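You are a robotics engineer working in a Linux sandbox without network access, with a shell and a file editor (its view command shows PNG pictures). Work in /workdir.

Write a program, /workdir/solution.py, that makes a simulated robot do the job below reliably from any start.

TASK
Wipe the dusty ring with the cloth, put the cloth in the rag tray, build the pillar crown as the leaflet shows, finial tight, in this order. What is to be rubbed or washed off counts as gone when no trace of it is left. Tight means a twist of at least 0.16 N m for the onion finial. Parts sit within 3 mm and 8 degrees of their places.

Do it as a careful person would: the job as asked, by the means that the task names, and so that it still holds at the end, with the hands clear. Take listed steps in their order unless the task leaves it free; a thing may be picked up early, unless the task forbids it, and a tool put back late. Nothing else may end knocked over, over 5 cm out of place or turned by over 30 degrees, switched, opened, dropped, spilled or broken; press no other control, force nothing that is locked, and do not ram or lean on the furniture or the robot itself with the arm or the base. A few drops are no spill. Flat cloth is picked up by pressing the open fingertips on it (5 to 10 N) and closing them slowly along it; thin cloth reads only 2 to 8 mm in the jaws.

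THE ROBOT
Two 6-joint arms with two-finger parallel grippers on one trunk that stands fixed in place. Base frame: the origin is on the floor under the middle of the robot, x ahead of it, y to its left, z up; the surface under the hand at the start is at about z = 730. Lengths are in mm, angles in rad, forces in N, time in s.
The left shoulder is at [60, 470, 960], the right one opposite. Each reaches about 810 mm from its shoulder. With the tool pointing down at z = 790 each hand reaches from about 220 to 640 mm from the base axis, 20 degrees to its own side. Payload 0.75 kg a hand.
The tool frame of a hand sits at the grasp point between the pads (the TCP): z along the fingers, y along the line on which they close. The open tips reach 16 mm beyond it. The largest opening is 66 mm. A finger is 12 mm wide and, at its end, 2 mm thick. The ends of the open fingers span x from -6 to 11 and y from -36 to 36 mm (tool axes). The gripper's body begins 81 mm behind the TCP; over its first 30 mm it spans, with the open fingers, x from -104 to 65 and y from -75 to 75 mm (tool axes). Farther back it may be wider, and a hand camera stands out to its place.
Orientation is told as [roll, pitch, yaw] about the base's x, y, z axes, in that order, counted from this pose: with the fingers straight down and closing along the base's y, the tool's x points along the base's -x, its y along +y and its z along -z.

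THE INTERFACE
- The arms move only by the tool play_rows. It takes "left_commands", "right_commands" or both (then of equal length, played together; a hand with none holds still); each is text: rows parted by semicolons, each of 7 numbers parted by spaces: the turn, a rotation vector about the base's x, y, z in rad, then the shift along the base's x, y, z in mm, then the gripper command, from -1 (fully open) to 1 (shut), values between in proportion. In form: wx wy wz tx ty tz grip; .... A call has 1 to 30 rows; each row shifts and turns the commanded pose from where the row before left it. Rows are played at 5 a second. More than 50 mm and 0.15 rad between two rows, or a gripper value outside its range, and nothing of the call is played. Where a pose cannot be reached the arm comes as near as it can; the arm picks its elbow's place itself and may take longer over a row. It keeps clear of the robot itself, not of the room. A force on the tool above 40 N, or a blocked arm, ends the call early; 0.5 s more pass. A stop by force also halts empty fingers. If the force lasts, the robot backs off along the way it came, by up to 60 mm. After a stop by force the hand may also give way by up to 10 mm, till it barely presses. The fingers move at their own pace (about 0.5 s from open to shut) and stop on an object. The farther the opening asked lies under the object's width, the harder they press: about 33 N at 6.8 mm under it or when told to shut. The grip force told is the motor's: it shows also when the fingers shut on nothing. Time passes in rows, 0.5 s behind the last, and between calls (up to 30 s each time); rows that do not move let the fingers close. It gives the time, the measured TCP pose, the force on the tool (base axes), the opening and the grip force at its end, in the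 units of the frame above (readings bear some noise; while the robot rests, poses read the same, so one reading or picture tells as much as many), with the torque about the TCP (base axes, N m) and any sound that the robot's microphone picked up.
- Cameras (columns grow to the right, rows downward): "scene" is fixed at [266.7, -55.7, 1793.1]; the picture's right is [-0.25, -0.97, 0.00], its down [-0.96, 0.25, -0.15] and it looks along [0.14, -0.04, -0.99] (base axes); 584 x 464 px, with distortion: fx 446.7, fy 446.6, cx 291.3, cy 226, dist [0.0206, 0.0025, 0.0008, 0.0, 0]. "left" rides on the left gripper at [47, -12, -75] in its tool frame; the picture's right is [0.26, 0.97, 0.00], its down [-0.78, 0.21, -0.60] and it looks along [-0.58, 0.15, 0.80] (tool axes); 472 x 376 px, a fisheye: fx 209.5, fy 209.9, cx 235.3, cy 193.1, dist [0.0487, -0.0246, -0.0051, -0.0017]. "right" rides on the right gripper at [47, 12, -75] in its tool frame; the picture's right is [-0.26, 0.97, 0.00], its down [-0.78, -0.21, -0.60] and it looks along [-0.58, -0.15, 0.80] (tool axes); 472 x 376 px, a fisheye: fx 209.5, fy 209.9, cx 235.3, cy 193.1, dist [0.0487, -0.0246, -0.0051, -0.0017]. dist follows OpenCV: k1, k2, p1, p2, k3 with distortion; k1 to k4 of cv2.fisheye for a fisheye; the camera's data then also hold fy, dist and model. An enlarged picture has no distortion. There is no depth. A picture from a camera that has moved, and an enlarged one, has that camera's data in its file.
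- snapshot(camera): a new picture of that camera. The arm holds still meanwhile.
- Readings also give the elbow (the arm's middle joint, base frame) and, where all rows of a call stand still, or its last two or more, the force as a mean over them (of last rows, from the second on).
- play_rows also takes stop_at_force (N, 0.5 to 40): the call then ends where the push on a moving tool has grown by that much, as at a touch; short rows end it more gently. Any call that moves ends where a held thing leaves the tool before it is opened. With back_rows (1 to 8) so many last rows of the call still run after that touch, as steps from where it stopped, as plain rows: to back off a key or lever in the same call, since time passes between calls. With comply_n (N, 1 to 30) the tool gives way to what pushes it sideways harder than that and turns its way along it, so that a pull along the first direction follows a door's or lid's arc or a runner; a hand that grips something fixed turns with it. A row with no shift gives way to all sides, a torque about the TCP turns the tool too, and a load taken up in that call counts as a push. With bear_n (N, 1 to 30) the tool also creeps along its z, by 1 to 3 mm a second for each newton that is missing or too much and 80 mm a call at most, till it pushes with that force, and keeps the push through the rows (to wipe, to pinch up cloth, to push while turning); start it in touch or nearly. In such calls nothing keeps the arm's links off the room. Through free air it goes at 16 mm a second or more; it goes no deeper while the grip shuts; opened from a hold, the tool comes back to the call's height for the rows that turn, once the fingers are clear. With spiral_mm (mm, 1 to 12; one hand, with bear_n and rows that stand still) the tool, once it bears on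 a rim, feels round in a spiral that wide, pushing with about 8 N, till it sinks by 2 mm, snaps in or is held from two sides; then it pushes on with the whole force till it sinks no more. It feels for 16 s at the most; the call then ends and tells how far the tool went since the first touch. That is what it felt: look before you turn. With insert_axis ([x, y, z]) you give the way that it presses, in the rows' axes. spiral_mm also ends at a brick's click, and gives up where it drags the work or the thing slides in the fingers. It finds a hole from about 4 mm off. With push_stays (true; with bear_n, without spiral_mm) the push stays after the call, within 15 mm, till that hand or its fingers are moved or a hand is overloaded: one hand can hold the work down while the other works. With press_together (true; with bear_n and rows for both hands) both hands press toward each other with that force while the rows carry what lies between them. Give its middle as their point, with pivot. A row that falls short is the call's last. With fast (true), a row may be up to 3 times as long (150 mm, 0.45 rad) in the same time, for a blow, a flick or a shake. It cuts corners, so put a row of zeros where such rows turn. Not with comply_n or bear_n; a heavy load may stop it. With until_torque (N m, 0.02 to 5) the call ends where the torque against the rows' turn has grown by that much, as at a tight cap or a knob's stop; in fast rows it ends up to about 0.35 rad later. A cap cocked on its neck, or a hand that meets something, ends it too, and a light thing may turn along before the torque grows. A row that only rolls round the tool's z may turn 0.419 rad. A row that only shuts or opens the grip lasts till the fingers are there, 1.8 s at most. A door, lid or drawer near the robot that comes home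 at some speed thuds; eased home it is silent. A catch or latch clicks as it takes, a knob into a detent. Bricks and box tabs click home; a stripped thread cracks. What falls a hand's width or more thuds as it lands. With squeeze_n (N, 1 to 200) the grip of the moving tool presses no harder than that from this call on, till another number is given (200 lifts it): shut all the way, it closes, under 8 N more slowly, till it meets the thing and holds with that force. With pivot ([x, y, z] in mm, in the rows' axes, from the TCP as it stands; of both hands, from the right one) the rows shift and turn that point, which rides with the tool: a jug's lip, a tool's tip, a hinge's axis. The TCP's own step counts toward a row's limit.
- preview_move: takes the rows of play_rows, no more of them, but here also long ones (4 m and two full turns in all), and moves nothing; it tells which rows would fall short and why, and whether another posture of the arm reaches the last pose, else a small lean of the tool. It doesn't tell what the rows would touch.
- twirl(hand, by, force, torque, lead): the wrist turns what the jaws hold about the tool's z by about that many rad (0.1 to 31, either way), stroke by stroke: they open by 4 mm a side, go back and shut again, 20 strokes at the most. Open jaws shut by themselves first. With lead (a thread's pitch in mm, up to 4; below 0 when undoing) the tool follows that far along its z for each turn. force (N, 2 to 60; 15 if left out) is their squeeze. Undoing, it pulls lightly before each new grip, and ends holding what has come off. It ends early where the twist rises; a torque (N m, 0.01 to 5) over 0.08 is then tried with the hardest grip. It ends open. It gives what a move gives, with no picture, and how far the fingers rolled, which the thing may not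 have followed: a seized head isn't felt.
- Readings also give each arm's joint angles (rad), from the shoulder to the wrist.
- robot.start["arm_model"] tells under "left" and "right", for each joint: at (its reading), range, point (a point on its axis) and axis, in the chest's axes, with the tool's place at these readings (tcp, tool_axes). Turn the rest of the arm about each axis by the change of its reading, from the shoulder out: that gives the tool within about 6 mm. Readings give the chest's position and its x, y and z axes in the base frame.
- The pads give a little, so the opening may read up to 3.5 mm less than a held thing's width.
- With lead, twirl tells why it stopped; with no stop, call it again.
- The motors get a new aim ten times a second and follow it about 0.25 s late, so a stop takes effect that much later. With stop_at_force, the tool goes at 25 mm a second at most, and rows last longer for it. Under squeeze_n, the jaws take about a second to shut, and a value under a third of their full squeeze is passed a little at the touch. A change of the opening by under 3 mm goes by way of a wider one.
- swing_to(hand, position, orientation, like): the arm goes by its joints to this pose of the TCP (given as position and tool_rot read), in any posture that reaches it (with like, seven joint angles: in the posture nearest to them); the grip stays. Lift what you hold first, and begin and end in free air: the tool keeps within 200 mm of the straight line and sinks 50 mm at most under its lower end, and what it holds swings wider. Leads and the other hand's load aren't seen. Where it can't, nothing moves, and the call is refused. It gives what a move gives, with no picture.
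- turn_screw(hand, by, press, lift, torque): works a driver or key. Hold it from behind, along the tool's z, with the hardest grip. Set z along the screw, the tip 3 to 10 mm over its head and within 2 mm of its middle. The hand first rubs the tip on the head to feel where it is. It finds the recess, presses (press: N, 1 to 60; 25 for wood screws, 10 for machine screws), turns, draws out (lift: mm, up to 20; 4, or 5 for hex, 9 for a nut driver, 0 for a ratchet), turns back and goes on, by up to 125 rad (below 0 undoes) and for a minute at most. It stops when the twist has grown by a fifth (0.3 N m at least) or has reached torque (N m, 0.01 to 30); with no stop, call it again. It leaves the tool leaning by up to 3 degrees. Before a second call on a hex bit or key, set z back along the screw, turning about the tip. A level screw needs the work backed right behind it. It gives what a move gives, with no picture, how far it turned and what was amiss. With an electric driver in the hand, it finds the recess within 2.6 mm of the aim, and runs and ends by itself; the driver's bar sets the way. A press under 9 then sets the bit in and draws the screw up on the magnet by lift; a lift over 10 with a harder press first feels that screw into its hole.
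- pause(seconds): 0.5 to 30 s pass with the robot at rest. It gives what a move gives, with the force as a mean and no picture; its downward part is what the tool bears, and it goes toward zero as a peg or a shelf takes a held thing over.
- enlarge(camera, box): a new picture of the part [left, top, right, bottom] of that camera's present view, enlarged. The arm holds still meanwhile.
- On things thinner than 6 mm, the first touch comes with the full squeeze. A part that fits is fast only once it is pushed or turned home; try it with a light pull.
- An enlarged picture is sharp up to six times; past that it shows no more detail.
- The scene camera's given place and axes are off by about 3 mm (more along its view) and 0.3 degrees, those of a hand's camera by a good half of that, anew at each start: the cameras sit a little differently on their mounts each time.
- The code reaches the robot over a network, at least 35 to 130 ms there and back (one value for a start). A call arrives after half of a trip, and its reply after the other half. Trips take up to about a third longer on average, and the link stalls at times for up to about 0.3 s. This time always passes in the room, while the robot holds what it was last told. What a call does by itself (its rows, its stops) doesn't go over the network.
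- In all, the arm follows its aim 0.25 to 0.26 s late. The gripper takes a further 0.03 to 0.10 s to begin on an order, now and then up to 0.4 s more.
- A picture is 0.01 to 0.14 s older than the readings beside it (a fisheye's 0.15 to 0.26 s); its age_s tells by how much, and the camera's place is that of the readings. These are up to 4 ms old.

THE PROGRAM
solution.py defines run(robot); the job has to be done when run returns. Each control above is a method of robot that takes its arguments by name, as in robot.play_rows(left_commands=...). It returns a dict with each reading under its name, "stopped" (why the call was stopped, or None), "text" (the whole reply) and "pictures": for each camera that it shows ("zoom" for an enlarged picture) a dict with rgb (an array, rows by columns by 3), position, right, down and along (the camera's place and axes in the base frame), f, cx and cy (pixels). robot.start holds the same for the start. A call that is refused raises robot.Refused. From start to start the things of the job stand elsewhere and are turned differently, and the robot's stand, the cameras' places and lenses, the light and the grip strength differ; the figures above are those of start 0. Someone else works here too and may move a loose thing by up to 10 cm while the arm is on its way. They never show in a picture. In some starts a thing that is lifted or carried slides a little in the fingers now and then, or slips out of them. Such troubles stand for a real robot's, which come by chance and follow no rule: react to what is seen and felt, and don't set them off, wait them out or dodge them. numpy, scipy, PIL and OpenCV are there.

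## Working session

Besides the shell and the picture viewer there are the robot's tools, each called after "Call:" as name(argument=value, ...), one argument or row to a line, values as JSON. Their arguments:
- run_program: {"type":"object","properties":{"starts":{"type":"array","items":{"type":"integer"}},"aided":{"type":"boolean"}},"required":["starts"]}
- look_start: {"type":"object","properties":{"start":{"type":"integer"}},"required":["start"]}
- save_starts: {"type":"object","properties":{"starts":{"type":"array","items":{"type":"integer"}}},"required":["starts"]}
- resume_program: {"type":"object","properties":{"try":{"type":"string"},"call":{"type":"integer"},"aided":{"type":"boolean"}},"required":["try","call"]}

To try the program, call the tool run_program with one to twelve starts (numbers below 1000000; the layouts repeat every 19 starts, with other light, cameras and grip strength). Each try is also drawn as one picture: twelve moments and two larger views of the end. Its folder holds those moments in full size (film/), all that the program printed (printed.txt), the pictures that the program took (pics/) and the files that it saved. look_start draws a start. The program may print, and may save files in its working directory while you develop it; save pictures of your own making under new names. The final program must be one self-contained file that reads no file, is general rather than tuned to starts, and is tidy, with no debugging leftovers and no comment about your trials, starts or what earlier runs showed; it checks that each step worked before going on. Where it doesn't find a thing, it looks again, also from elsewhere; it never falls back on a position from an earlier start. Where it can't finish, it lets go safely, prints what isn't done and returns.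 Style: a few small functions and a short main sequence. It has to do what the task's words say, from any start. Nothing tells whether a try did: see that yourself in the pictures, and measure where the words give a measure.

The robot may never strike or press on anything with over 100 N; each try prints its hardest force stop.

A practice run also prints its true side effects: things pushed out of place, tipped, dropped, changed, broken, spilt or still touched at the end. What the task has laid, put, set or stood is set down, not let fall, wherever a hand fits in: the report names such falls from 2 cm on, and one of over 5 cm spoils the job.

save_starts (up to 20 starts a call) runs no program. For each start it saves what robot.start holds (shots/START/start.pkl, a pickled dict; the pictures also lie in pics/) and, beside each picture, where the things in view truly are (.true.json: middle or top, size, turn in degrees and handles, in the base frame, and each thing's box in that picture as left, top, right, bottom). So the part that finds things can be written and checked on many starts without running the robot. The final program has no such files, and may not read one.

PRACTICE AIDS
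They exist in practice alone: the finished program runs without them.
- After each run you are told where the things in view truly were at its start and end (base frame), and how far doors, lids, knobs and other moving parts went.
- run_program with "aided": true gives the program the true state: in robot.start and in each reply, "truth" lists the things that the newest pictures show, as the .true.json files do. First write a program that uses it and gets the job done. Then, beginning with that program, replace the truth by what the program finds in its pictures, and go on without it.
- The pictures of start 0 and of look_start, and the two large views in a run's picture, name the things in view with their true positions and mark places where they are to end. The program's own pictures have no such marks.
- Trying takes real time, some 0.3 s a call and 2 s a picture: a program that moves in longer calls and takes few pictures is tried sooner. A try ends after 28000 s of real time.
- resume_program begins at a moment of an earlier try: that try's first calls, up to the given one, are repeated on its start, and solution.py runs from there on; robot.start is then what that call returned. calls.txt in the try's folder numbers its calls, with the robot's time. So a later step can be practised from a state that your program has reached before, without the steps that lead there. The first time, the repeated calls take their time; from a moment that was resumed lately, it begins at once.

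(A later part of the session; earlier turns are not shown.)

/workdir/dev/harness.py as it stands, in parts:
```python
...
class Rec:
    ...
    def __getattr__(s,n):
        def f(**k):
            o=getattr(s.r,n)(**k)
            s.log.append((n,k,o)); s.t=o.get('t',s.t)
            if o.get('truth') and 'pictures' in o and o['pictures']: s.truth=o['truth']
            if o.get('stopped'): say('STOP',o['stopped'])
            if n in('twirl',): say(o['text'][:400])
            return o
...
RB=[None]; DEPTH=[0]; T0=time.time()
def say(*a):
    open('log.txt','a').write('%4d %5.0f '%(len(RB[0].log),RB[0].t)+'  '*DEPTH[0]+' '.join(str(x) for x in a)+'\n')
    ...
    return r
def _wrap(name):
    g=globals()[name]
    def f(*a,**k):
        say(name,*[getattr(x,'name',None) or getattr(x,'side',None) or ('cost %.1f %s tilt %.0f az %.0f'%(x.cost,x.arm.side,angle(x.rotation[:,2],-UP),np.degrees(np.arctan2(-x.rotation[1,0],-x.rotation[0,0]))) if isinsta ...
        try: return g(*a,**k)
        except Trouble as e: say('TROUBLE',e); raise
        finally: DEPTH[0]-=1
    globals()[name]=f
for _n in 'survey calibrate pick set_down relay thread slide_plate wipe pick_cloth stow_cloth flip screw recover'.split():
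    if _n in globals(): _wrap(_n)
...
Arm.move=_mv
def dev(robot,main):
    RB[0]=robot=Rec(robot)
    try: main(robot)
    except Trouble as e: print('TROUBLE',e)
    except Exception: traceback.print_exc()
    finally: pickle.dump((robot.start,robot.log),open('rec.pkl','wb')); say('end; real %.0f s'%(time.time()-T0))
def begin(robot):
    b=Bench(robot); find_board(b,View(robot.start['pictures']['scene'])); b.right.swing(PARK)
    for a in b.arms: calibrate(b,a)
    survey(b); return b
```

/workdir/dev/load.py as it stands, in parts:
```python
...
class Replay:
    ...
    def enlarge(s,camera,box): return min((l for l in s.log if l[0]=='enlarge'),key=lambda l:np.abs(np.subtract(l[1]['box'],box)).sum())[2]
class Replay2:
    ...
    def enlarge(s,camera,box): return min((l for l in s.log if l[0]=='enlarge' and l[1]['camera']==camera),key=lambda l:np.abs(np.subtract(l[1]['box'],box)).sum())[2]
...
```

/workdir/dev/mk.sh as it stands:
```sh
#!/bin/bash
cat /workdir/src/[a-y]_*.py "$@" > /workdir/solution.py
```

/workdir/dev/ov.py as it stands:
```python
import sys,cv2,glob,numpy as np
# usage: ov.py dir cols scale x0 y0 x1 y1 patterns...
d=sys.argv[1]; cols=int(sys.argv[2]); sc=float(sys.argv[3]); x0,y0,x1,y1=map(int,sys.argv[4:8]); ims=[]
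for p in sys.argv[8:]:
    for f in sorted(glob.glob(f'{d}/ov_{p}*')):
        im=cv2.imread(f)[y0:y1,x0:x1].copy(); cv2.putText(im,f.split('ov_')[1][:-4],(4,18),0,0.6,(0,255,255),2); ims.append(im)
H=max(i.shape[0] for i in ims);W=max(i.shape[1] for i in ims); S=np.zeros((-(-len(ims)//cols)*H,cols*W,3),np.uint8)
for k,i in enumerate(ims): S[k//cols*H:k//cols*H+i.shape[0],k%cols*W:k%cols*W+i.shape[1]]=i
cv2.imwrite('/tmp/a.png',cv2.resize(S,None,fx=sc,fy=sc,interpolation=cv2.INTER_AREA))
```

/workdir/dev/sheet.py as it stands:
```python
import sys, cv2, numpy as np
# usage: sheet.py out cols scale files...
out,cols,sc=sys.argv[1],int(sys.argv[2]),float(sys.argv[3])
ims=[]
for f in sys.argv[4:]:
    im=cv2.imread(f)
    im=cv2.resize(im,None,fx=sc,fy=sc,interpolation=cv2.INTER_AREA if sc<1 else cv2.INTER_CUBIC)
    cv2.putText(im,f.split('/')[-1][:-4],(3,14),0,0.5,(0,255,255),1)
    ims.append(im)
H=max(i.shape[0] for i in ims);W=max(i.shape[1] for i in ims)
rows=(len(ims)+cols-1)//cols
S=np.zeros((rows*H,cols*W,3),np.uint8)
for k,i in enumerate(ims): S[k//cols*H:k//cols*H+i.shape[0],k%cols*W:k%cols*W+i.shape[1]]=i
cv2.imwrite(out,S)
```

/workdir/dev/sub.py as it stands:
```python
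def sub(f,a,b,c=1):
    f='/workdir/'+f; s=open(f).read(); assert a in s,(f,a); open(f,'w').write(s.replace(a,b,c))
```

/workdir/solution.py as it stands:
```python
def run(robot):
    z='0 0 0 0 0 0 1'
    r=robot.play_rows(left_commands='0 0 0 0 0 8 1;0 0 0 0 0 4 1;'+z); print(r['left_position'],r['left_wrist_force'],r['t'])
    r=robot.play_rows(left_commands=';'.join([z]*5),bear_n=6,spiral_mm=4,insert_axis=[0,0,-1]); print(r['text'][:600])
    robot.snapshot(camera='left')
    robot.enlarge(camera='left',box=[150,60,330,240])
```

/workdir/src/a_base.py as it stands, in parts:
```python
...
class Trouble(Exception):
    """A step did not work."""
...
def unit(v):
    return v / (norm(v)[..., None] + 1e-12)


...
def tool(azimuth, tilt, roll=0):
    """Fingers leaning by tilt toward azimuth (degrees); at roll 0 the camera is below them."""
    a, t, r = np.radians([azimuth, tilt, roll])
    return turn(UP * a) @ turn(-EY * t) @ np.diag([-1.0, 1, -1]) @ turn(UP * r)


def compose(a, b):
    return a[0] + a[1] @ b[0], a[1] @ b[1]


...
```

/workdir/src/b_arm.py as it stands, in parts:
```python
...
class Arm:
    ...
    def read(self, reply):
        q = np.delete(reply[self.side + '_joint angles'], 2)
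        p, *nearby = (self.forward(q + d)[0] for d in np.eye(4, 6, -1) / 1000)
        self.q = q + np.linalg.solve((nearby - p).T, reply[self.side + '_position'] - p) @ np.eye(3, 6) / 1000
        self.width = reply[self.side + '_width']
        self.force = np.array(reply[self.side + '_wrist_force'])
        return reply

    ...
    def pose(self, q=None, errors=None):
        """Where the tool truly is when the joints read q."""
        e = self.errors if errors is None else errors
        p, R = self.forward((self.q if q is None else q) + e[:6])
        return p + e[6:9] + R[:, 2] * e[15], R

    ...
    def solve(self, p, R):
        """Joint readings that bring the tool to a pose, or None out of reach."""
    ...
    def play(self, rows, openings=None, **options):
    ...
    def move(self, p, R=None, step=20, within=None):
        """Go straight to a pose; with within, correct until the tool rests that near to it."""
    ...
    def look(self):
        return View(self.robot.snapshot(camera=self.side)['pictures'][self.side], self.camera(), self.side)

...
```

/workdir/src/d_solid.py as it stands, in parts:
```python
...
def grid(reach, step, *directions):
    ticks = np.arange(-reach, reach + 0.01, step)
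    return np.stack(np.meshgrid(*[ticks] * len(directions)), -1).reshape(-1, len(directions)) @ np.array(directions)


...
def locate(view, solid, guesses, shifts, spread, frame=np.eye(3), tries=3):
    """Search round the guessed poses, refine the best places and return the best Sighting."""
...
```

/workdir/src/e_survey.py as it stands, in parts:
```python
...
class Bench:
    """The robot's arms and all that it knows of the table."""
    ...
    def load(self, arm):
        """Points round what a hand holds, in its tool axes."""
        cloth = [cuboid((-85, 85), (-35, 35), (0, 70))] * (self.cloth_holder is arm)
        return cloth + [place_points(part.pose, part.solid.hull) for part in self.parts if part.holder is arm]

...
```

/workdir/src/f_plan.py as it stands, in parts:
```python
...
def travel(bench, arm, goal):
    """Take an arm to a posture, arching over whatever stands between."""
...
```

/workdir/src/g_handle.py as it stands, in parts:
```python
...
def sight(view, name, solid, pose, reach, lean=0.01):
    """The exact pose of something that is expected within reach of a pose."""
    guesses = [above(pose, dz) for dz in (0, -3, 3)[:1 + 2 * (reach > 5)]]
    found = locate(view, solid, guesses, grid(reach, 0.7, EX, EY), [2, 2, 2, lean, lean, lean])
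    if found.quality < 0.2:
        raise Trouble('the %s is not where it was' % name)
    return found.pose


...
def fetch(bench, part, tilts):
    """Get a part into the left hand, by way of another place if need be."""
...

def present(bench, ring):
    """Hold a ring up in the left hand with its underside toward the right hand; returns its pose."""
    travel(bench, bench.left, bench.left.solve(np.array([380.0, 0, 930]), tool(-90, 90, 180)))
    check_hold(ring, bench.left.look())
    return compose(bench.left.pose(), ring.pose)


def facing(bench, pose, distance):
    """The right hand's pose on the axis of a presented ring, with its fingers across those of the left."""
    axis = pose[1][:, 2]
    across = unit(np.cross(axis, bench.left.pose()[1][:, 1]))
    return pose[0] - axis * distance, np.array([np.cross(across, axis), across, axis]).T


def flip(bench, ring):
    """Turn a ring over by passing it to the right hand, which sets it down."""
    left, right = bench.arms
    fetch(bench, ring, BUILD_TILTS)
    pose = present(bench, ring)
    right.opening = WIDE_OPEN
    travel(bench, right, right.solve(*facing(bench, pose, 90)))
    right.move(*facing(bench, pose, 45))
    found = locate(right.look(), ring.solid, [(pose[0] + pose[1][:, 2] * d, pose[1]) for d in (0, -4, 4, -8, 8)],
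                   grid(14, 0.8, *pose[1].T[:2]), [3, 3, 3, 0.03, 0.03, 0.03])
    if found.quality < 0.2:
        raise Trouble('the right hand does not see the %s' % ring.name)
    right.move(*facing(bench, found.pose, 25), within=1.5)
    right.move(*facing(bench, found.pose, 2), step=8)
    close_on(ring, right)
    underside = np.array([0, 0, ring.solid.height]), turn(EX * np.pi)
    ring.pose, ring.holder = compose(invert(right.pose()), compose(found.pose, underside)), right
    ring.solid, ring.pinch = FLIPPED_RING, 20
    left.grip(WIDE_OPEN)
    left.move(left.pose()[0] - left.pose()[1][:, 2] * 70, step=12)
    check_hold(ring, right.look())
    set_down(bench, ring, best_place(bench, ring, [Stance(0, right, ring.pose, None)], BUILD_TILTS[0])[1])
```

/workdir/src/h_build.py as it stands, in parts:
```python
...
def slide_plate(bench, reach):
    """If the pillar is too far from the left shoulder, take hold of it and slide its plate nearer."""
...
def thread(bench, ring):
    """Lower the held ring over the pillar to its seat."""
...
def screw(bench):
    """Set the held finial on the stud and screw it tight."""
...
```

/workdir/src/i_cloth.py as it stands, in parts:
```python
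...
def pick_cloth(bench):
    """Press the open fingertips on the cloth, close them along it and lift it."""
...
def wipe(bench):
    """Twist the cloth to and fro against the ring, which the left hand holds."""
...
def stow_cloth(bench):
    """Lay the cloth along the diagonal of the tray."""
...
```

```bash
cd /workdir && python3 - <<'E'
exec(open('dev/sub.py').read())
sub('dev/harness.py',"""        say(name,*[""","""        if isinstance(a[0],Bench): checkpoint(a[0])
        say(name,*[""")
sub('dev/harness.py',"""def _wrap(name):""","""SOLIDS='WIDE_RING NARROW_RING FLIPPED_RING BAND GLOBE FINIAL'.split()
def _enc(v):
    if isinstance(v,Arm): return ('@arm',v.side)
    if isinstance(v,Block): return ('@block',tuple(v))
    if isinstance(v,Solid): return ('@solid',[n for n in SOLIDS if globals()[n] is v][0])
    return v
def checkpoint(b):
    st={'bench':{k:_enc(v) for k,v in vars(b).items() if k not in('robot','left','right','arms','rings','finial','parts')},
        'parts':[{k:_enc(v) for k,v in vars(p).items()} for p in b.parts],
        'arms':[{k:({x:y for x,y in v.items() if x!='rgb'} if k=='lens' else v) for k,v in vars(a).items() if k!='robot'} for a in b.arms],'n':len(RB[0].log)}
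    pickle.dump(st,open('state_%03d.pkl'%len(RB[0].log),'wb'))
def restore(robot,st):
    init=Arm.__init__
    def fake(self,robot,side): vars(self).update(st['arms'][side=='right']); self.robot=robot
    Arm.__init__=fake; b=Bench(robot); Arm.__init__=init
    def dec(v):
        if type(v) is tuple and len(v)==2 and isinstance(v[0],str) and v[0][0]=='@':
            return {'@arm':lambda x:getattr(b,x),'@block':lambda x:Block(*x),'@solid':lambda x:globals()[x]}[v[0]](v[1])
        return v
    vars(b).update({k:dec(v) for k,v in st['bench'].items()})
    for p,d in zip(b.parts,st['parts']): vars(p).update({k:dec(v) for k,v in d.items()})
    return b
def _wrap(name):""")
sub('dev/harness.py',"""def begin(robot):
""","""def begin(robot):
    if 'STATE' in globals():
        import base64; st=pickle.loads(base64.b64decode(STATE)); robot.log+=[('old',{},{})]*st['n']; return restore(robot,st)
""")
sub('dev/harness.py',"stow_cloth flip screw recover'","stow_cloth flip screw recover present'")
sub('dev/harness.py',"""def dev(robot,main):""","""_press=Arm.press
def _pr(self,*a,**k):
    p=self.pose()[0]; r=_press(self,*a,**k); say('press',a[0],'went',self.pose()[0]-p,'F',self.force,'w',self.width,[l for l in r['text'].split('\\n') if not l.startswith(('left_','right_','chest','t:'))]); return r
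Arm.press=_pr
def dev(robot,main):""")
sub('dev/harness.py',"say(o['text'][:400])","say(k,[l for l in o['text'].split('\\n') if not l.startswith(('right_','chest'))])")
E
cat > dev/res.sh <<'E'
#!/bin/bash
# res.sh rundir N main.py : build a solution that resumes from a checkpoint
cd /workdir; f=$(printf "$1/state_%03d.pkl" $2); echo "STATE='$(base64 -w0 $f)'" > /tmp/state.py; shift; shift
dev/mk.sh dev/harness.py /tmp/state.py "$@"
E
chmod +x dev/res.sh
cat > dev/z6.py <<'E'
def main(robot):
    b=begin(robot); x=b.plate.centre
    if abs(x[1]-144)<20 and x[0]<490:   # layout 14: wipe
        wipe(b); stow_cloth(b); thread(b,b.rings[0]); travel(b,b.left,PARK); travel(b,b.right,PARK); return
    if abs(x[1]-80)<20 and x[0]<520:   # layout 4: flip
        flip(b,b.rings[4]); fetch(b,b.rings[4],BUILD_TILTS); thread(b,b.rings[4]); travel(b,b.left,PARK); return
    slide_plate(b,BUILD_REACH)
    for part in b.rings:
        if part is b.rings[4]: flip(b,part)
        fetch(b,part,BUILD_TILTS); thread(b,part)
    slide_plate(b,SCREW_REACH)
    fetch(b,b.finial,[0]); screw(b)
    travel(b,b.left,PARK)
def run(robot): dev(robot,main)
E
dev/mk.sh dev/harness.py dev/z6.py; python3 -m pyflakes solution.py 2>&1 | head
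```

```text
python3.13: No module named pyflakes
```

Call:
run_program(
  starts=[14,4,3],
  aided=true,
)

```text
start 14: the program ran to its end; ended at 266 s after 113 calls; force stops 0; side effects: none; picture: runs/028_start14/film.png
truly, at the start (base frame, mm): cloth middle [502.0, -261.0, 741.0]; dusty ring middle [470.0, 262.0, 754.0], turned 160.0 degrees; rag tray top [333.0, -30.0, 746.0], turned -90.0 degrees; pillar plate middle [473.0, 144.0, 816.0], turned 83.0 degrees; brass band middle [333.0, 110.0, 750.0], turned -20.0 degrees; ribbed globe middle [447.0, 425.0, 764.0], turned 32.0 degrees; brass band middle [342.0, 305.0, 750.0], turned -70.0 degrees; bright ring middle [549.0, 397.0, 754.0], turned 154.0 degrees; onion finial middle [592.0, 229.0, 775.0], turned -90.0 degrees; rag tray middle [333.0, -30.0, 754.0], turned -90.0 degrees; green job board middle [413.0, 160.0, 736.0], turned -90.0 degrees
truly, at the end (base frame, mm): cloth middle [355.0, -44.0, 762.0]; dusty ring middle [475.0, 142.0, 766.0], turned -54.0 degrees; rag tray top [333.0, -30.0, 746.0], turned -90.0 degrees; pillar plate middle [474.0, 142.0, 816.0], turned 82.0 degrees; brass band middle [333.0, 110.0, 750.0], turned -20.0 degrees; ribbed globe middle [447.0, 425.0, 764.0], turned 32.0 degrees; brass band middle [342.0, 305.0, 750.0], turned -71.0 degrees; bright ring middle [549.0, 397.0, 754.0], turned 154.0 degrees; onion finial middle [592.0, 229.0, 775.0], turned -90.0 degrees

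start 4: the program ran to its end; ended at 114 s after 50 calls; force stops 0; side effects: crown ring high is still touched; picture: runs/028_start4/film.png
truly, at the start (base frame, mm): cloth middle [502.0, -311.0, 741.0]; dusty ring middle [431.0, 264.0, 754.0], turned -17.0 degrees; rag tray top [333.0, -80.0, 746.0], turned -90.0 degrees; pillar plate middle [503.0, 80.0, 816.0], turned -90.0 degrees; brass band middle [400.0, 136.0, 750.0], turned 57.0 degrees; ribbed globe middle [327.0, 145.0, 764.0], turned -154.0 degrees; brass band middle [561.0, 302.0, 750.0], turned 165.0 degrees; bright ring middle [347.0, 318.0, 754.0], turned -165.0 degrees; onion finial middle [563.0, -113.0, 775.0], turned -12.0 degrees; rag tray middle [333.0, -80.0, 754.0], turned -90.0 degrees; green job board middle [413.0, 110.0, 736.0], turned -90.0 degrees
truly, at the end (base frame, mm): cloth middle [502.0, -311.0, 741.0]; dusty ring middle [431.0, 264.0, 754.0], turned -17.0 degrees; rag tray top [333.0, -80.0, 746.0], turned -90.0 degrees; pillar plate middle [503.0, 80.0, 816.0], turned -90.0 degrees; brass band middle [400.0, 136.0, 750.0], turned 57.0 degrees; ribbed globe middle [327.0, 145.0, 764.0], turned -154.0 degrees; brass band middle [561.0, 302.0, 750.0], turned 165.0 degrees; bright ring middle [368.0, 4.0, 938.0], turned -51.0 degrees; onion finial middle [563.0, -113.0, 775.0], turned -12.0 degrees; rag tray middle [333.0, -80.0, 754.0], turned -90.0 degrees; green job board middle [413.0, 110.0, 736.0], turned -90.0 degrees; leaflet middle [766.0, 132.0, 863.0], turned -92.0 degrees
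TROUBLE the bright ring has slipped

start 3: the program ran to its end; ended at 190 s after 78 calls; force stops 0; side effects: crown ring low is still touched; picture: runs/028_start3/film.png
truly, at the start (base frame, mm): cloth middle [552.0, -411.0, 741.0]; dusty ring middle [417.0, -51.0, 754.0], turned -76.0 degrees; rag tray top [383.0, -180.0, 746.0], turned -90.0 degrees; pillar plate middle [598.0, -131.0, 816.0], turned 94.0 degrees; brass band middle [313.0, 121.0, 750.0], turned 9.0 degrees; ribbed globe middle [578.0, 172.0, 764.0], turned -170.0 degrees; brass band middle [446.0, 130.0, 750.0], turned 90.0 degrees; bright ring middle [625.0, 90.0, 754.0], turned 78.0 degrees; onion finial middle [532.0, -245.0, 775.0], turned -16.0 degrees; rag tray middle [383.0, -180.0, 754.0], turned -90.0 degrees
truly, at the end (base frame, mm): cloth middle [552.0, -411.0, 741.0]; dusty ring middle [523.0, -26.0, 868.0], turned -177.0 degrees; rag tray top [383.0, -180.0, 746.0], turned -90.0 degrees; pillar plate middle [521.0, -21.0, 816.0], turned 94.0 degrees; brass band middle [313.0, 121.0, 750.0], turned 9.0 degrees; ribbed globe middle [578.0, 172.0, 764.0], turned -170.0 degrees; brass band middle [446.0, 130.0, 750.0], turned 90.0 degrees; bright ring middle [625.0, 90.0, 754.0], turned 78.0 degrees; onion finial middle [532.0, -245.0, 775.0], turned -16.0 degrees; green job board middle [463.0, 10.0, 736.0], turned -90.0 degrees; rag tray middle [383.0, -180.0, 754.0], turned -90.0 degrees; leaflet middle [823.0, -9.0, 863.0], turned -81.0 degrees
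TROUBLE the dusty ring does not go down the pillar
```

```bash
cd /workdir; for s in 14 4 3; do echo == $s; tail -n +4 runs/028_start$s/log.txt | cut -c1-330; done; ls runs/028_start14/pics
```

```text
== 14
  41    76 wipe
  41    76   pick dusty ring cost 2.0 left tilt 44 az -110
  44   101     fit r30h24 q0.53 [463.6 261.8 739.7] moved [ 1.  -3.5 -1. ] lean [-0.5 -0.1]
  45   103     move l [465.  266.1 795.3] err [-0.6  1.   0.2] calls 1 F [ 2.9 -1.1  4.8] w 65.8
  46   105     move l [465.  266.1 759.3] err [-0.1 -0.7  2.1] calls 1 F [-14.2   3.8   8.7] w 65.8
  48   109     move l [465.9 264.7 791.2] err [-0.8  1.2 -4.6] calls 1 F [ 13.5  -3.  -10.1] w 59.1
  49   109     fit r30h24 q0.42 [464.3 263.1 767.1] moved [ 1.6 -0.   2. ] lean [-0.4 -0.9]
  49   109   present dusty ring
  52   120     fit r30h24 q0.40 [378.2 -16.3 944.6] moved [-0.   0.4  0.6] lean [-0.3 39.9]
  52   120   pick_cloth
  54   128     move r [ 474.2 -261.5  760. ] err [2.1 0.1 0.8] calls 1 F [-13.4  -7.    5.4] w 66.1
  57   140     move r [ 483.  -257.9  910.9] err [ -7.8  -3.4 -10.7] calls 1 F [-2.1 -0.7 -8.2] w 2.6
  62   146   move r [378.4 -40.7 969.7] err [-3. -2.  1.] calls 1 F [ -9.7 -10.6   0.7] w 2.5
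  67   157   move r [ 378.8 -106.8 1037.9] err [-9.7  4.4 -8. ] calls 1 F [13.5 11.7  0.2] w 2.8
  71   160   move r [378.4 -40.7 969.7] err [-0.3 -3.5  1.7] calls 1 F [-10.  -11.1   0.1] w 2.8
  76   171   move r [ 378.8 -106.8 1037.9] err [-8.9  1.  -9.9] calls 1 F [ 9.4  6.5 -2.9] w 2.6
  80   173   move r [378.4 -40.7 969.7] err [-0.1  0.5  4.3] calls 1 F [-11.3 -12.2   0.4] w 2.6
  85   185   move r [ 378.8 -106.8 1037.9] err [-8.9  4.2 -4.4] calls 1 F [13.5 12.1  0.5] w 2.4
  89   187   move r [378.4 -40.7 969.7] err [-0.3 -2.9  1.1] calls 1 F [-11.1 -11.7  -0.1] w 2.4
  94   198   move r [ 378.8 -106.8 1037.9] err [-8.   0.2 -8.3] calls 1 F [13.3 11.3  0.1] w 2.5
  96   198 stow_cloth
  99   211   move r [327.6 -32.4 779.7] err [ 2.1 -0.5 -0.1] calls 1 F [-0.3  2.   5.7] w 2.8
 101   215   move r [330.1 -33.3 888.7] err [-0.9 -0.9 -2.1] calls 1 F [-1.  -2.  -8.8] w 66.0
 101   215 thread dusty ring
 104   227   fit r30h24 q0.32 [461.2 141.5 916.9] moved [-2.2 -1.4  6.1] lean [-4.6 -2.5]
 104   227   fit r12h149 q0.31 [464.8 142.2 740.6] moved [-0.2 -2.8 -1.4] lean [ 0.1 -0.1]
 107   233   move l [465.8 142.3 875.1] err [-0.2 -0.2 -0.2] calls 3 F [ 5.4 -5.6 -7.1] w 58.3
 108   252   press 6 went [  1.4  -1.7 -55.4] F [-2.3 10.3  3.9] w 58.3 ["left joints allow a turn about the tool's z of: [4.887, -1.047]", 'the left tool went since the first touch: [-1.3, 2.0, -53.0]']
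 109   254   move l [467.  140.4 766.1] err [ 0.3 -0.8  7. ] calls 1 F [-16.4  18.3  24. ] w 58.3
 111   258   move l [467.4 139.6 817.4] err [ -6.3   0.9 -20.1] calls 1 F [ 11.1 -12.7  -8.8] w 66.1
 113   266 end; real 880 s
== 4
  39    75 flip bright ring
  39    75   pick bright ring cost 2.2 left tilt 46 az -130
  42    97     fit r25h24 q0.48 [352.1 309.2 737.1] moved [-4.6 -8.3 -4.6] lean [0.2 1. ]
  43    99     move l [355.1 313.1 792.5] err [-0.   0.4 -1.3] calls 1 F [5.9 0.3 6. ] w 65.3
  44   101     move l [355.1 313.1 756.5] err [-0.2 -2.3  5.6] calls 1 F [-9.5  2.  17.3] w 65.3
  46   104     move l [354.8 310.8 792. ] err [-0.9  1.8 -7. ] calls 1 F [ 13.5  -2.5 -12. ] w 48.0
  47   104     fit r25h24 q0.23 [351.7 310.8 764.1] moved [ 0.3 -0.4  4. ] lean [0.6 0.8]
  47   104   present bright ring
  50   114     fit r25h24 q0.13 [378.3 -17.3 942.2] moved [-1.2 -1.4 -0.8] lean [-0.7 40. ]
  50   114     TROUBLE the bright ring has slipped
  50   114   TROUBLE the bright ring has slipped
  50   114 end; real 115 s
== 3
  41    75 slide_plate 680
  44    97   fit r12h149 q0.51 [ 598.7 -131.7  743.9] moved [-4.3 -2.7  1.9] lean [0. 0.]
  45   100   move r [ 553.6 -131.7  824.3] err [-0.3 -1.1 -1.1] calls 1 F [-10.3  -9.7   5.9] w 66.2
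  46   102   move r [ 592.1 -131.7  824.3] err [ 0.6  1.  -0.4] calls 1 F [-13.1  -9.8   5.4] w 66.2
  48   108   move r [509.1 -11.3 823.6] err [ 6.2 -8.6 -0.4] calls 1 F [ -7.  -20.6   4.1] w 24.5
  50   111   move r [453.1 -10.7 844.1] err [ 0.8 -0.8 -2.4] calls 1 F [ 9.6 17.1 -8.4] w 65.8
  51   111   fit r12h149 q0.52 [521.8 -20.  744.6] moved [0.9 0.3 2.6] lean [-0.  -0.1]
  51   111 relay dusty ring 45
  51   111   pick dusty ring cost 4.9 right tilt 21 az 70
  53   120     fit r30h24 q0.56 [419.5 -50.8 742.2] moved [-1.4 -0.9  1.8] lean [-0.6 -1.1]
  54   123     move r [419.2 -51.4 798.8] err [ 0.9  0.1 -0.7] calls 1 F [-11.5 -11.4   3.2] w 65.8
  55   125     move r [419.2 -51.4 762.8] err [ 0.4 -0.1  1.6] calls 1 F [-2.2 -3.6  7.5] w 65.8
  57   128     move r [418.1 -50.1 794.5] err [-1.6 -1.5 -6.1] calls 1 F [-1.5 -1.7 -9.1] w 58.5
  58   128     fit r30h24 q0.38 [417.2 -51.9 768.7] moved [-0.6  0.7  2.7] lean [-0.8  1.8]
  58   128   set_down dusty ring [409.9 -19.5   0. ]
  60   132     fit r30h24 q0.42 [411.5 -20.1 770.4] moved [-1.   0.2  0.7] lean [ 0.5 -0.7]
  61   134     move r [410.2 -19.5 759. ] err [0.7 2.5 5.3] calls 1 F [ -7.6 -13.3   8.4] w 58.5
  63   137     move r [410.6 -15.5 813.4] err [-1.8 -2.5 -5.3] calls 1 F [ 2.5  5.1 -7.6] w 65.9
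  63   137 pick dusty ring cost 1.8 left tilt 45 az -10
  66   152   fit r30h24 q0.47 [408.1 -18.7 742.2] moved [-1.8  0.8  0.2] lean [-0.6  0. ]
  67   156   move l [403.4 -17.9 797.7] err [-0.2 -1.2  0.4] calls 1 F [-5.2 11.8  6. ] w 66.2
  68   158   move l [403.4 -17.9 761.7] err [ 0.2 -0.1  0.8] calls 1 F [-6.5 11.7  8.2] w 66.2
  70   162   move l [404.1 -19.1 792.6] err [-0.2  3.5 -7.4] calls 1 F [  7.9 -15.8 -11.6] w 58.4
  71   162   fit r30h24 q0.33 [411.1 -16.4 766.1] moved [ 3.2 -1.4  1.3] lean [ 0.1 -0.4]
  71   162 thread dusty ring
  73   168   fit r30h24 q0.36 [518.9 -22.2 917.2] moved [-0.4  0.7  0.2] lean [ 0.1 -0.5]
  73   168   fit r12h149 q0.36 [522.3 -19.5 740.6] moved [ 0.5  0.5 -1.4] lean [0. 0.]
  77   175   move l [519.8 -13.3 880.3] err [ 0.7 -0.1 -1.4] calls 4 F [ 6.4 -3.9 -8.3] w 58.5
  78   190   STOP stopped in row 5 (left hand): it sank and bears again, or is held from two sides; the commanded pose is now the measured one
  78   190   press 6 went [ 0.7 -5.1 -4.7] F [ 1.3 -2.2  1.3] w 58.9 ["left joints allow a turn about the tool's z of: [1.92, -4.189]", 'the left tool went since the first touch: [-2.7, -1.1, -5.8]', 'stopped in row 5 (left hand): it sank and bears again, or is held from two sides; the commanded pose is now the measured one']
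  78   190   TROUBLE the dusty ring does not go down the pillar
  78   190 end; real 192 s
000_left.json
000_left.png
000_right.json
000_right.png
000_scene.json
000_scene.png
004_left.json
004_left.png
007_left.json
007_left.png
009_left.json
009_left.png
012_left.json
012_left.png
014_left.json
014_left.png
017_left.json
017_left.png
021_right.json
021_right.png
023_right.json
023_right.png
026_right.json
026_right.png
029_right.json
029_right.png
031_right.json
031_right.png
034_right.json
034_right.png
039_left.json
039_left.png
040_right.json
040_right.png
041_zoom.json
041_zoom.png
043_zoom.json
043_zoom.png
044_zoom.json
044_zoom.png
045_zoom.json
045_zoom.png
046_zoom.json
046_zoom.png
048_zoom.json
048_zoom.png
049_zoom.json
049_zoom.png
050_zoom.json
050_zoom.png
051_zoom.json
051_zoom.png
052_zoom.json
052_zoom.png
058_left.json
058_left.png
064_left.json
064_left.png
068_left.json
068_left.png
077_left.json
077_left.png
078_zoom.json
078_zoom.png
079_zoom.json
079_zoom.png
085_left.json
085_left.png
086_zoom.json
086_zoom.png
088_left.json
088_left.png
089_zoom.json
089_zoom.png
090_zoom.json
090_zoom.png
095_left.json
095_left.png
096_zoom.json
096_zoom.png
098_left.json
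098_left.png
099_zoom.json
099_zoom.png
100_zoom.json
100_zoom.png
105_left.json
105_left.png
106_zoom.json
106_zoom.png
108_left.json
108_left.png
109_zoom.json
109_zoom.png
110_zoom.json
110_zoom.png
115_left.json
115_left.png
116_zoom.json
116_zoom.png
118_left.json
118_left.png
119_zoom.json
119_zoom.png
129_left.json
129_left.png
```

View /workdir/runs/028_start14/film.png

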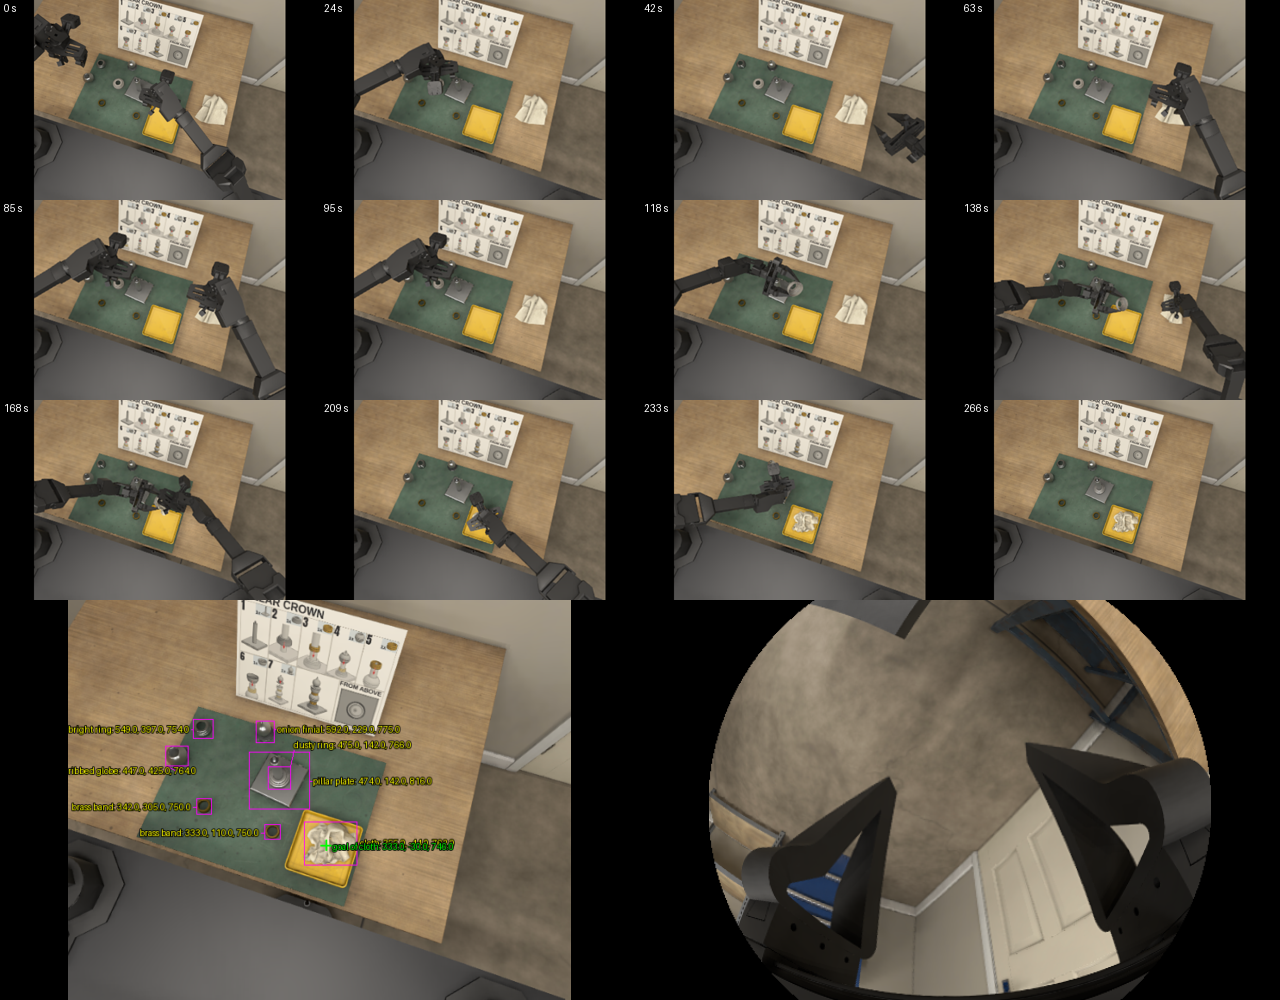

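```bash
cd /workdir && P=runs/028_start14/pics; python3 dev/sheet.py /tmp/a.png 5 0.55 $P/078_zoom.png $P/089_zoom.png $P/099_zoom.png $P/109_zoom.png $P/119_zoom.png $P/079_zoom.png $P/086_zoom.png $P/096_zoom.png $P/106_zoom.png $P/116_zoom.png $P/077_left.png $P/085_left.png $P/095_left.png $P/118_left.png $P/129_left.png; python3 -c "
import cv2;print(cv2.imread('/tmp/a.png').shape)"
```

```text
(780, 1605, 3)
```

View /tmp/a.png

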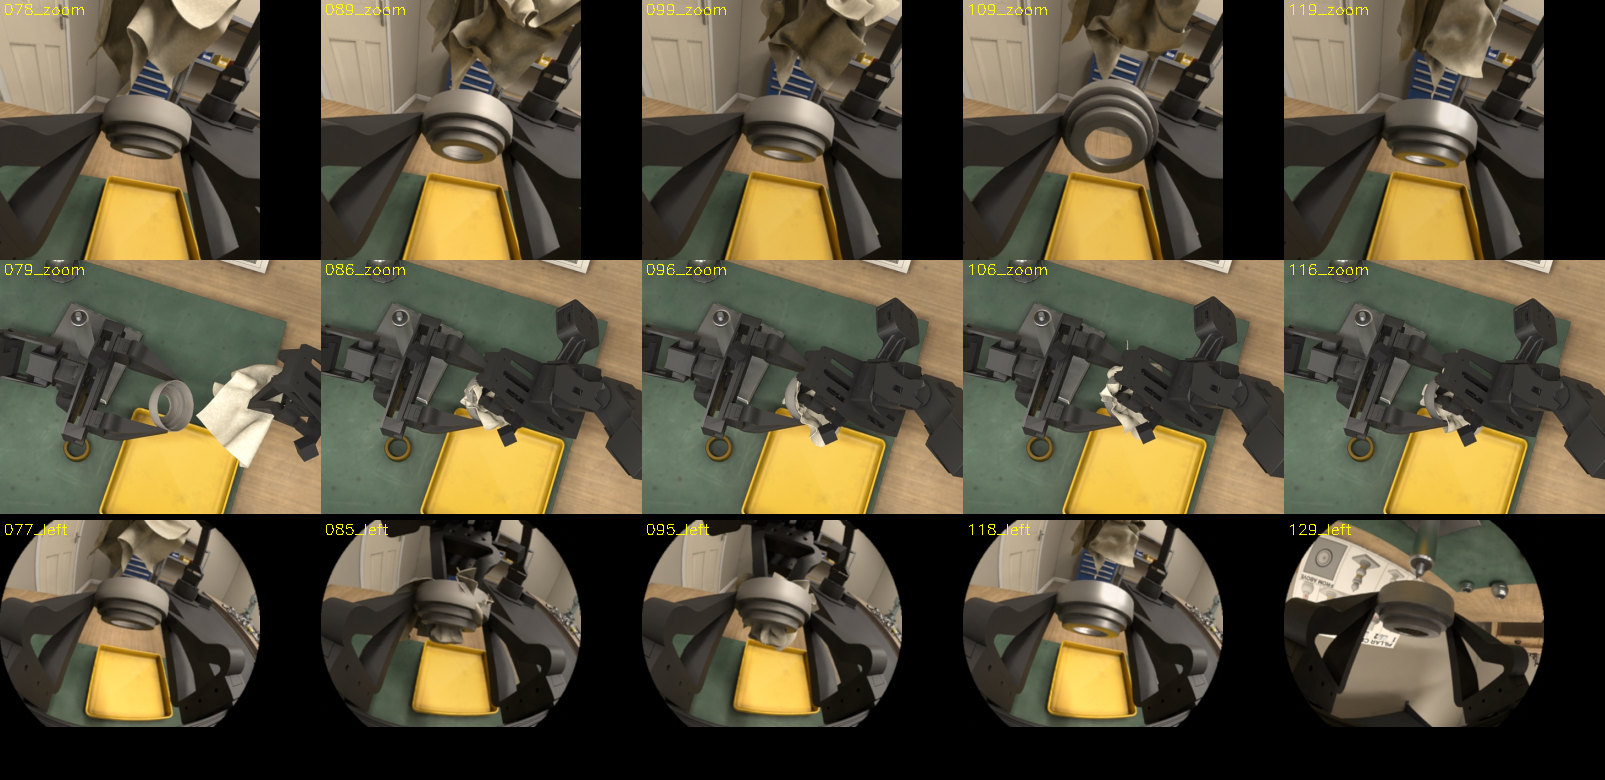

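```bash
cd /workdir && P=runs/028_start14/pics; ls runs/010_start11 | head -30; ls runs/028_start4/pics | tail -4; python3 - <<'E'
import cv2,numpy as np,glob
P='runs/028_start14/pics/'
ims=[cv2.imread(P+'%s_zoom.png'%n)[140:340,150:390] for n in('078','089','099','119')]
a=cv2.imread(sorted(glob.glob('runs/028_start4/pics/*left.png'))[-1])[100:220,150:294]; ims.append(cv2.resize(a,(240,200),interpolation=cv2.INTER_CUBIC))
for f in glob.glob('runs/010_start11/*039*png')+glob.glob('runs/009_start11/*010_z*png'): ims.append(cv2.resize(cv2.imread(f),(240,200)))
ims+= [ims[0]*0]*(8-len(ims))
cv2.imwrite('/tmp/a.png',cv2.resize(np.vstack([np.hstack(ims[:4]),np.hstack(ims[4:8])]),None,fx=1.5,fy=1.5,interpolation=cv2.INTER_CUBIC))
E
cat dev/e4.py dev/e5.py | head -30; grep -n "" runs/028_start14/calls.txt | sed -n 58,70p
```

```text
calls.txt
film.png
printed.txt
solution.py
061_left.json
061_left.png
065_left.json
065_left.png
def run(robot):
    L=Arm(robot,'left'); A=Arm(robot,'right'); ring=np.array([379,-34,754.])
    for i in range(6): A.play([[0,0,s*.4,0,0,0,1] for s in [1]*3+[-1]*6+[1]*6+[-1]*6+[1]*6+[-1]*3],bear_n=4); A.show('rub')
    A.by([0,0,150]); A.by([0,-150,0])
    zoom(robot,'left',ring,45)
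    zoom(robot,'scene',ring,45)
    A.by([0,0,-100]); A.show()
    A.by([0,0,-10],grip=-1); A.by([0,0,150]); 
    robot.snapshot(camera='right')
    print(robot.pause(seconds=10)['t'])
def run(robot):
    L=Arm(robot,'left'); A=Arm(robot,'right')
    L.go([L.p[0],L.p[1],1020]); A.go([A.p[0],A.p[1],1020])
    L.jgo([306,642,1020],tool(35,0)); A.jgo([253,-700,1020],tool(-50,0))
    r=robot.snapshot(camera='scene'); c=r['pictures']['scene']
    T=[t for t in r['truth'] if 'centre' in t]
    pickle.dump(T,open('truth.pkl','wb'))
    b=np.array([t for t in T if t['name']=='green job board'][0]['centre'])
    for y in(-155,155):
        u=project(c,[b+[i*215,y+j*185,30] for i in(-1,1) for j in(-1,1)])
        lo,hi=u.min(0),u.max(0)
        robot.enlarge(camera='scene',box=[int(max(0,lo[0])),int(max(0,lo[1])),int(min(584,hi[0])),int(min(464,hi[1]))])
58:58 143.0 s play_rows
59:59 143.1 s snapshot
60:60 143.2 s enlarge
61:61 143.3 s enlarge
62:62 145.7 s play_rows
63:63 147.9 s play_rows
64:64 154.4 s play_rows
65:65 154.5 s snapshot
66:66 154.6 s enlarge
67:67 157.0 s play_rows
68:68 157.1 s snapshot
69:69 157.2 s enlarge
70:70 157.3 s enlarge
```

View /tmp/a.png

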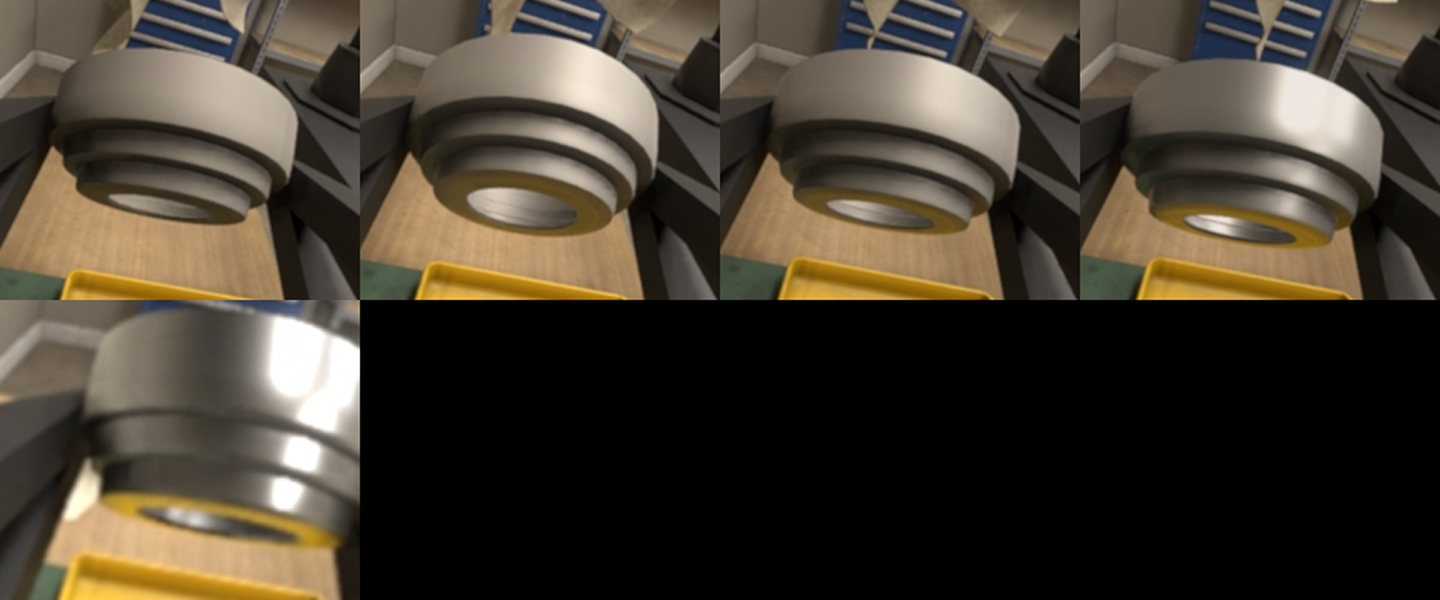

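```bash
cd /workdir && python3 - <<'E'
exec(open('dev/load.py').read())
r=Replay('runs/028_start14')
for i,(n,k,o) in enumerate(r.log):
    if 57<i<96 and n=='play_rows':
        print(i+1,k.get('bear_n'),o['right_position'],o['left_position'],o['right_wrist_force'],o['left_wrist_force'],o['right_ft_torque'],o['left_width'],[l for l in o['text'].split('\n') if not l.startswith(('left','right_','chest','t:','right joints'))])
    if 57<i<96 and n=='snapshot':
        for t in o['truth']:
            if 'dusty' in t['name']: print('   ',t)
E
```

```text
    {'name': 'dusty ring', 'centre': [384.0, -6.0, 928.0], 'size': [60.0, 60.0, 24.0], 'yaw': 0.0, 'tilt': 134, 'foot_top_z': [898.0, 958.0]}
62 None [377.0, -37.4, 962.9] [374.0, -4.4, 924.0] [-9.7, -10.6, 0.7] [-0.8, 1.8, 3.1] [-0.19, 0.21, 0.25] 59.1 []
63 5 [378.0, -21.7, 945.8] [374.0, -4.4, 923.8] [-10.6, -13.2, -0.1] [-1.7, 0.4, 1.8] [-0.18, 0.19, 0.31] 59.1 []
64 5 [388.6, 11.7, 913.9] [382.7, 2.8, 917.1] [5.4, -3.8, 6.8] [-0.2, 11.3, 0.4] [-0.19, 0.35, 0.12] 59.1 []
    {'name': 'dusty ring', 'centre': [392.0, 3.0, 920.0], 'size': [60.0, 60.0, 24.0], 'yaw': 0.0, 'tilt': 135, 'foot_top_z': [890.0, 950.0]}
67 None [372.1, -97.8, 1021.4] [372.2, -4.6, 918.4] [13.5, 11.7, 0.2] [-2.2, 0.9, -0.4] [0.18, -0.21, -0.23] 59.1 []
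    {'name': 'dusty ring', 'centre': [382.0, -4.0, 923.0], 'size': [60.0, 60.0, 24.0], 'yaw': -1.0, 'tilt': 123, 'foot_top_z': [890.0, 955.0]}
71 None [379.8, -38.9, 963.6] [372.5, -4.6, 918.7] [-10.0, -11.1, 0.1] [-2.2, 0.0, -0.3] [-0.15, 0.2, 0.26] 59.1 []
72 5 [380.3, -23.4, 946.6] [372.7, -4.6, 918.8] [-10.8, -13.1, 0.3] [-1.8, 0.1, -0.3] [-0.14, 0.22, 0.26] 59.1 []
73 5 [390.7, 12.7, 913.0] [384.2, 3.7, 915.5] [3.2, -1.1, 8.0] [-0.8, 10.6, 0.4] [-0.17, 0.35, 0.08] 58.9 []
    {'name': 'dusty ring', 'centre': [394.0, 5.0, 919.0], 'size': [60.0, 60.0, 24.0], 'yaw': 0.0, 'tilt': 130, 'foot_top_z': [887.0, 951.0]}
76 None [372.9, -101.2, 1019.4] [374.1, -3.1, 916.0] [9.4, 6.5, -2.9] [-1.1, 2.4, -0.5] [0.16, -0.12, -0.19] 58.9 []
    {'name': 'dusty ring', 'centre': [384.0, -2.0, 920.0], 'size': [60.0, 60.0, 24.0], 'yaw': -1.0, 'tilt': 130, 'foot_top_z': [888.0, 951.0]}
80 None [380.0, -34.8, 966.3] [374.1, -3.3, 916.5] [-11.3, -12.2, 0.4] [-0.9, 0.0, -0.6] [-0.19, 0.25, 0.22] 58.9 []
81 5 [380.4, -18.8, 949.5] [373.9, -3.5, 916.9] [-11.9, -12.9, 0.7] [0.1, 0.1, -1.4] [-0.18, 0.2, 0.27] 58.9 []
82 5 [391.2, 16.6, 913.0] [384.4, 3.9, 916.3] [0.3, -5.2, 7.4] [4.4, 8.3, -3.3] [0.11, 0.39, 0.22] 58.8 []
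    {'name': 'dusty ring', 'centre': [394.0, 8.0, 919.0], 'size': [60.0, 60.0, 24.0], 'yaw': -1.0, 'tilt': 133, 'foot_top_z': [887.0, 950.0]}
85 None [373.0, -98.0, 1025.0] [372.0, -4.6, 916.7] [13.5, 12.1, 0.5] [-2.6, 0.4, -1.2] [0.0, -0.23, -0.16] 58.7 []
    {'name': 'dusty ring', 'centre': [382.0, 2.0, 926.0], 'size': [60.0, 60.0, 24.0], 'yaw': -3.0, 'tilt': 92, 'foot_top_z': [893.0, 959.0]}
89 None [379.8, -38.3, 963.0] [372.2, -4.6, 917.1] [-11.1, -11.7, -0.1] [-0.4, -0.4, -1.3] [-0.15, 0.21, 0.27] 58.7 []
90 5 [380.0, -22.0, 946.3] [372.5, -4.6, 917.3] [-11.1, -12.9, 0.5] [-1.1, -0.2, -0.1] [-0.17, 0.21, 0.25] 58.7 []
91 5 [388.6, 16.3, 912.0] [382.6, 2.4, 915.7] [4.1, -2.8, 9.7] [3.5, 6.9, -2.8] [-0.1, 0.31, 0.35] 58.3 []
    {'name': 'dusty ring', 'centre': [392.0, 9.0, 918.0], 'size': [60.0, 60.0, 24.0], 'yaw': -3.0, 'tilt': 128, 'foot_top_z': [885.0, 952.0]}
94 None [373.8, -102.0, 1021.0] [373.7, -3.5, 916.0] [13.3, 11.3, 0.1] [0.0, 1.7, -0.5] [0.21, -0.21, -0.25] 58.3 []
    {'name': 'dusty ring', 'centre': [383.0, 2.0, 919.0], 'size': [60.0, 60.0, 24.0], 'yaw': -4.0, 'tilt': 128, 'foot_top_z': [885.0, 953.0]}
```

```bash
cd /workdir && python3 - <<'E'
exec(open('dev/sub.py').read())
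s=open('src/g_handle.py').read()
i=s.index('def present('); j=s.index('    right.move(*facing(bench, found.pose, 25)')
s=s[:i]+'''def facing(bench, pose, distance):
    """The right hand's pose on the axis of a presented ring, with its fingers across those of the left."""
    axis = pose[1][:, 2]
    across = unit(np.cross(axis, bench.left.pose()[1][:, 1]))
    return pose[0] - axis * distance, np.array([np.cross(across, axis), across, axis]).T


def present(bench, ring):
    """Hold a ring up in the left hand, underside toward the right hand; returns its pose as the right hand sees it."""
    left, right = bench.arms
    fetch(bench, ring, BUILD_TILTS)
    travel(bench, left, left.solve(np.array([380.0, 0, 930]), tool(-90, 90, 180)))
    p, R = pose = compose(left.pose(), ring.pose)
    right.opening = WIDE_OPEN
    travel(bench, right, right.solve(*facing(bench, pose, 100)))
    right.move(*facing(bench, pose, 50))
    found = locate(right.look(), ring.solid, [(p + R[:, 2] * d, R) for d in (0, -4, 4, -8, 8)],
                   grid(16, 0.8, *R.T[:2]), [3, 3, 3, 0.03, 0.03, 0.03])
    if found.quality < 0.2:
        raise Trouble('the right hand does not see the %s' % ring.name)
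    return found.pose


def flip(bench, ring):
    """Turn a ring over by passing it to the right hand, which sets it down."""
    left, right = bench.arms
    pose = present(bench, ring)
'''+s[j:].replace('found.pose','pose')
open('src/g_handle.py','w').write(s)
E
cat > dev/z7.py <<'E'
def main(robot):
    b=begin(robot); ring=b.rings[0]; left,right=b.arms
    pose=present(b,ring)
    right.move(*facing(b,pose,130))
    pick_cloth(b)
    travel(b,right,right.solve(*facing(b,pose,130)))
    def shot():
        left.look().enlarge(robot,pose[0],40)
    ax=pose[1][:,2]; X=left.pose()[1][:,1]; Y=np.cross(ax,X)
    shot()
    def batch(depth,pts):
        right.move(*facing(b,pose,16-depth),step=20); say('left',left.pose()[0],left.force)
        rows=[np.r_[0,0,0,d] for d in np.diff([np.zeros(3),*pts],axis=0)]
        r=right.play(rows); say('after',right.pose()[0],right.force,left.force,left.width,right.width)
        left.look(); robot.enlarge(camera='scene',box=[230,170,350,290])
        right.move(*facing(b,pose,130),step=25); shot()
    batch(-4,[X*22*np.sin(a) for a in np.linspace(0,2*np.pi*5,31)[1:]])
    batch(10,[14*(X*np.sin(a)+Y*np.cos(a)) for a in np.linspace(0,2*np.pi*5,30)[1:]]+[np.zeros(3)])
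def run(robot): dev(robot,main)
E
dev/res.sh runs/028_start14 49 dev/z7.py; python3 dev/ov.py runs/028_start4 3 0.8 200 60 800 560 042 047 050; cp /tmp/a.png /tmp/b.png;  python3 dev/ov.py runs/028_start3 3 0.8 200 60 800 560 071 073
```

```text
(no output)
```

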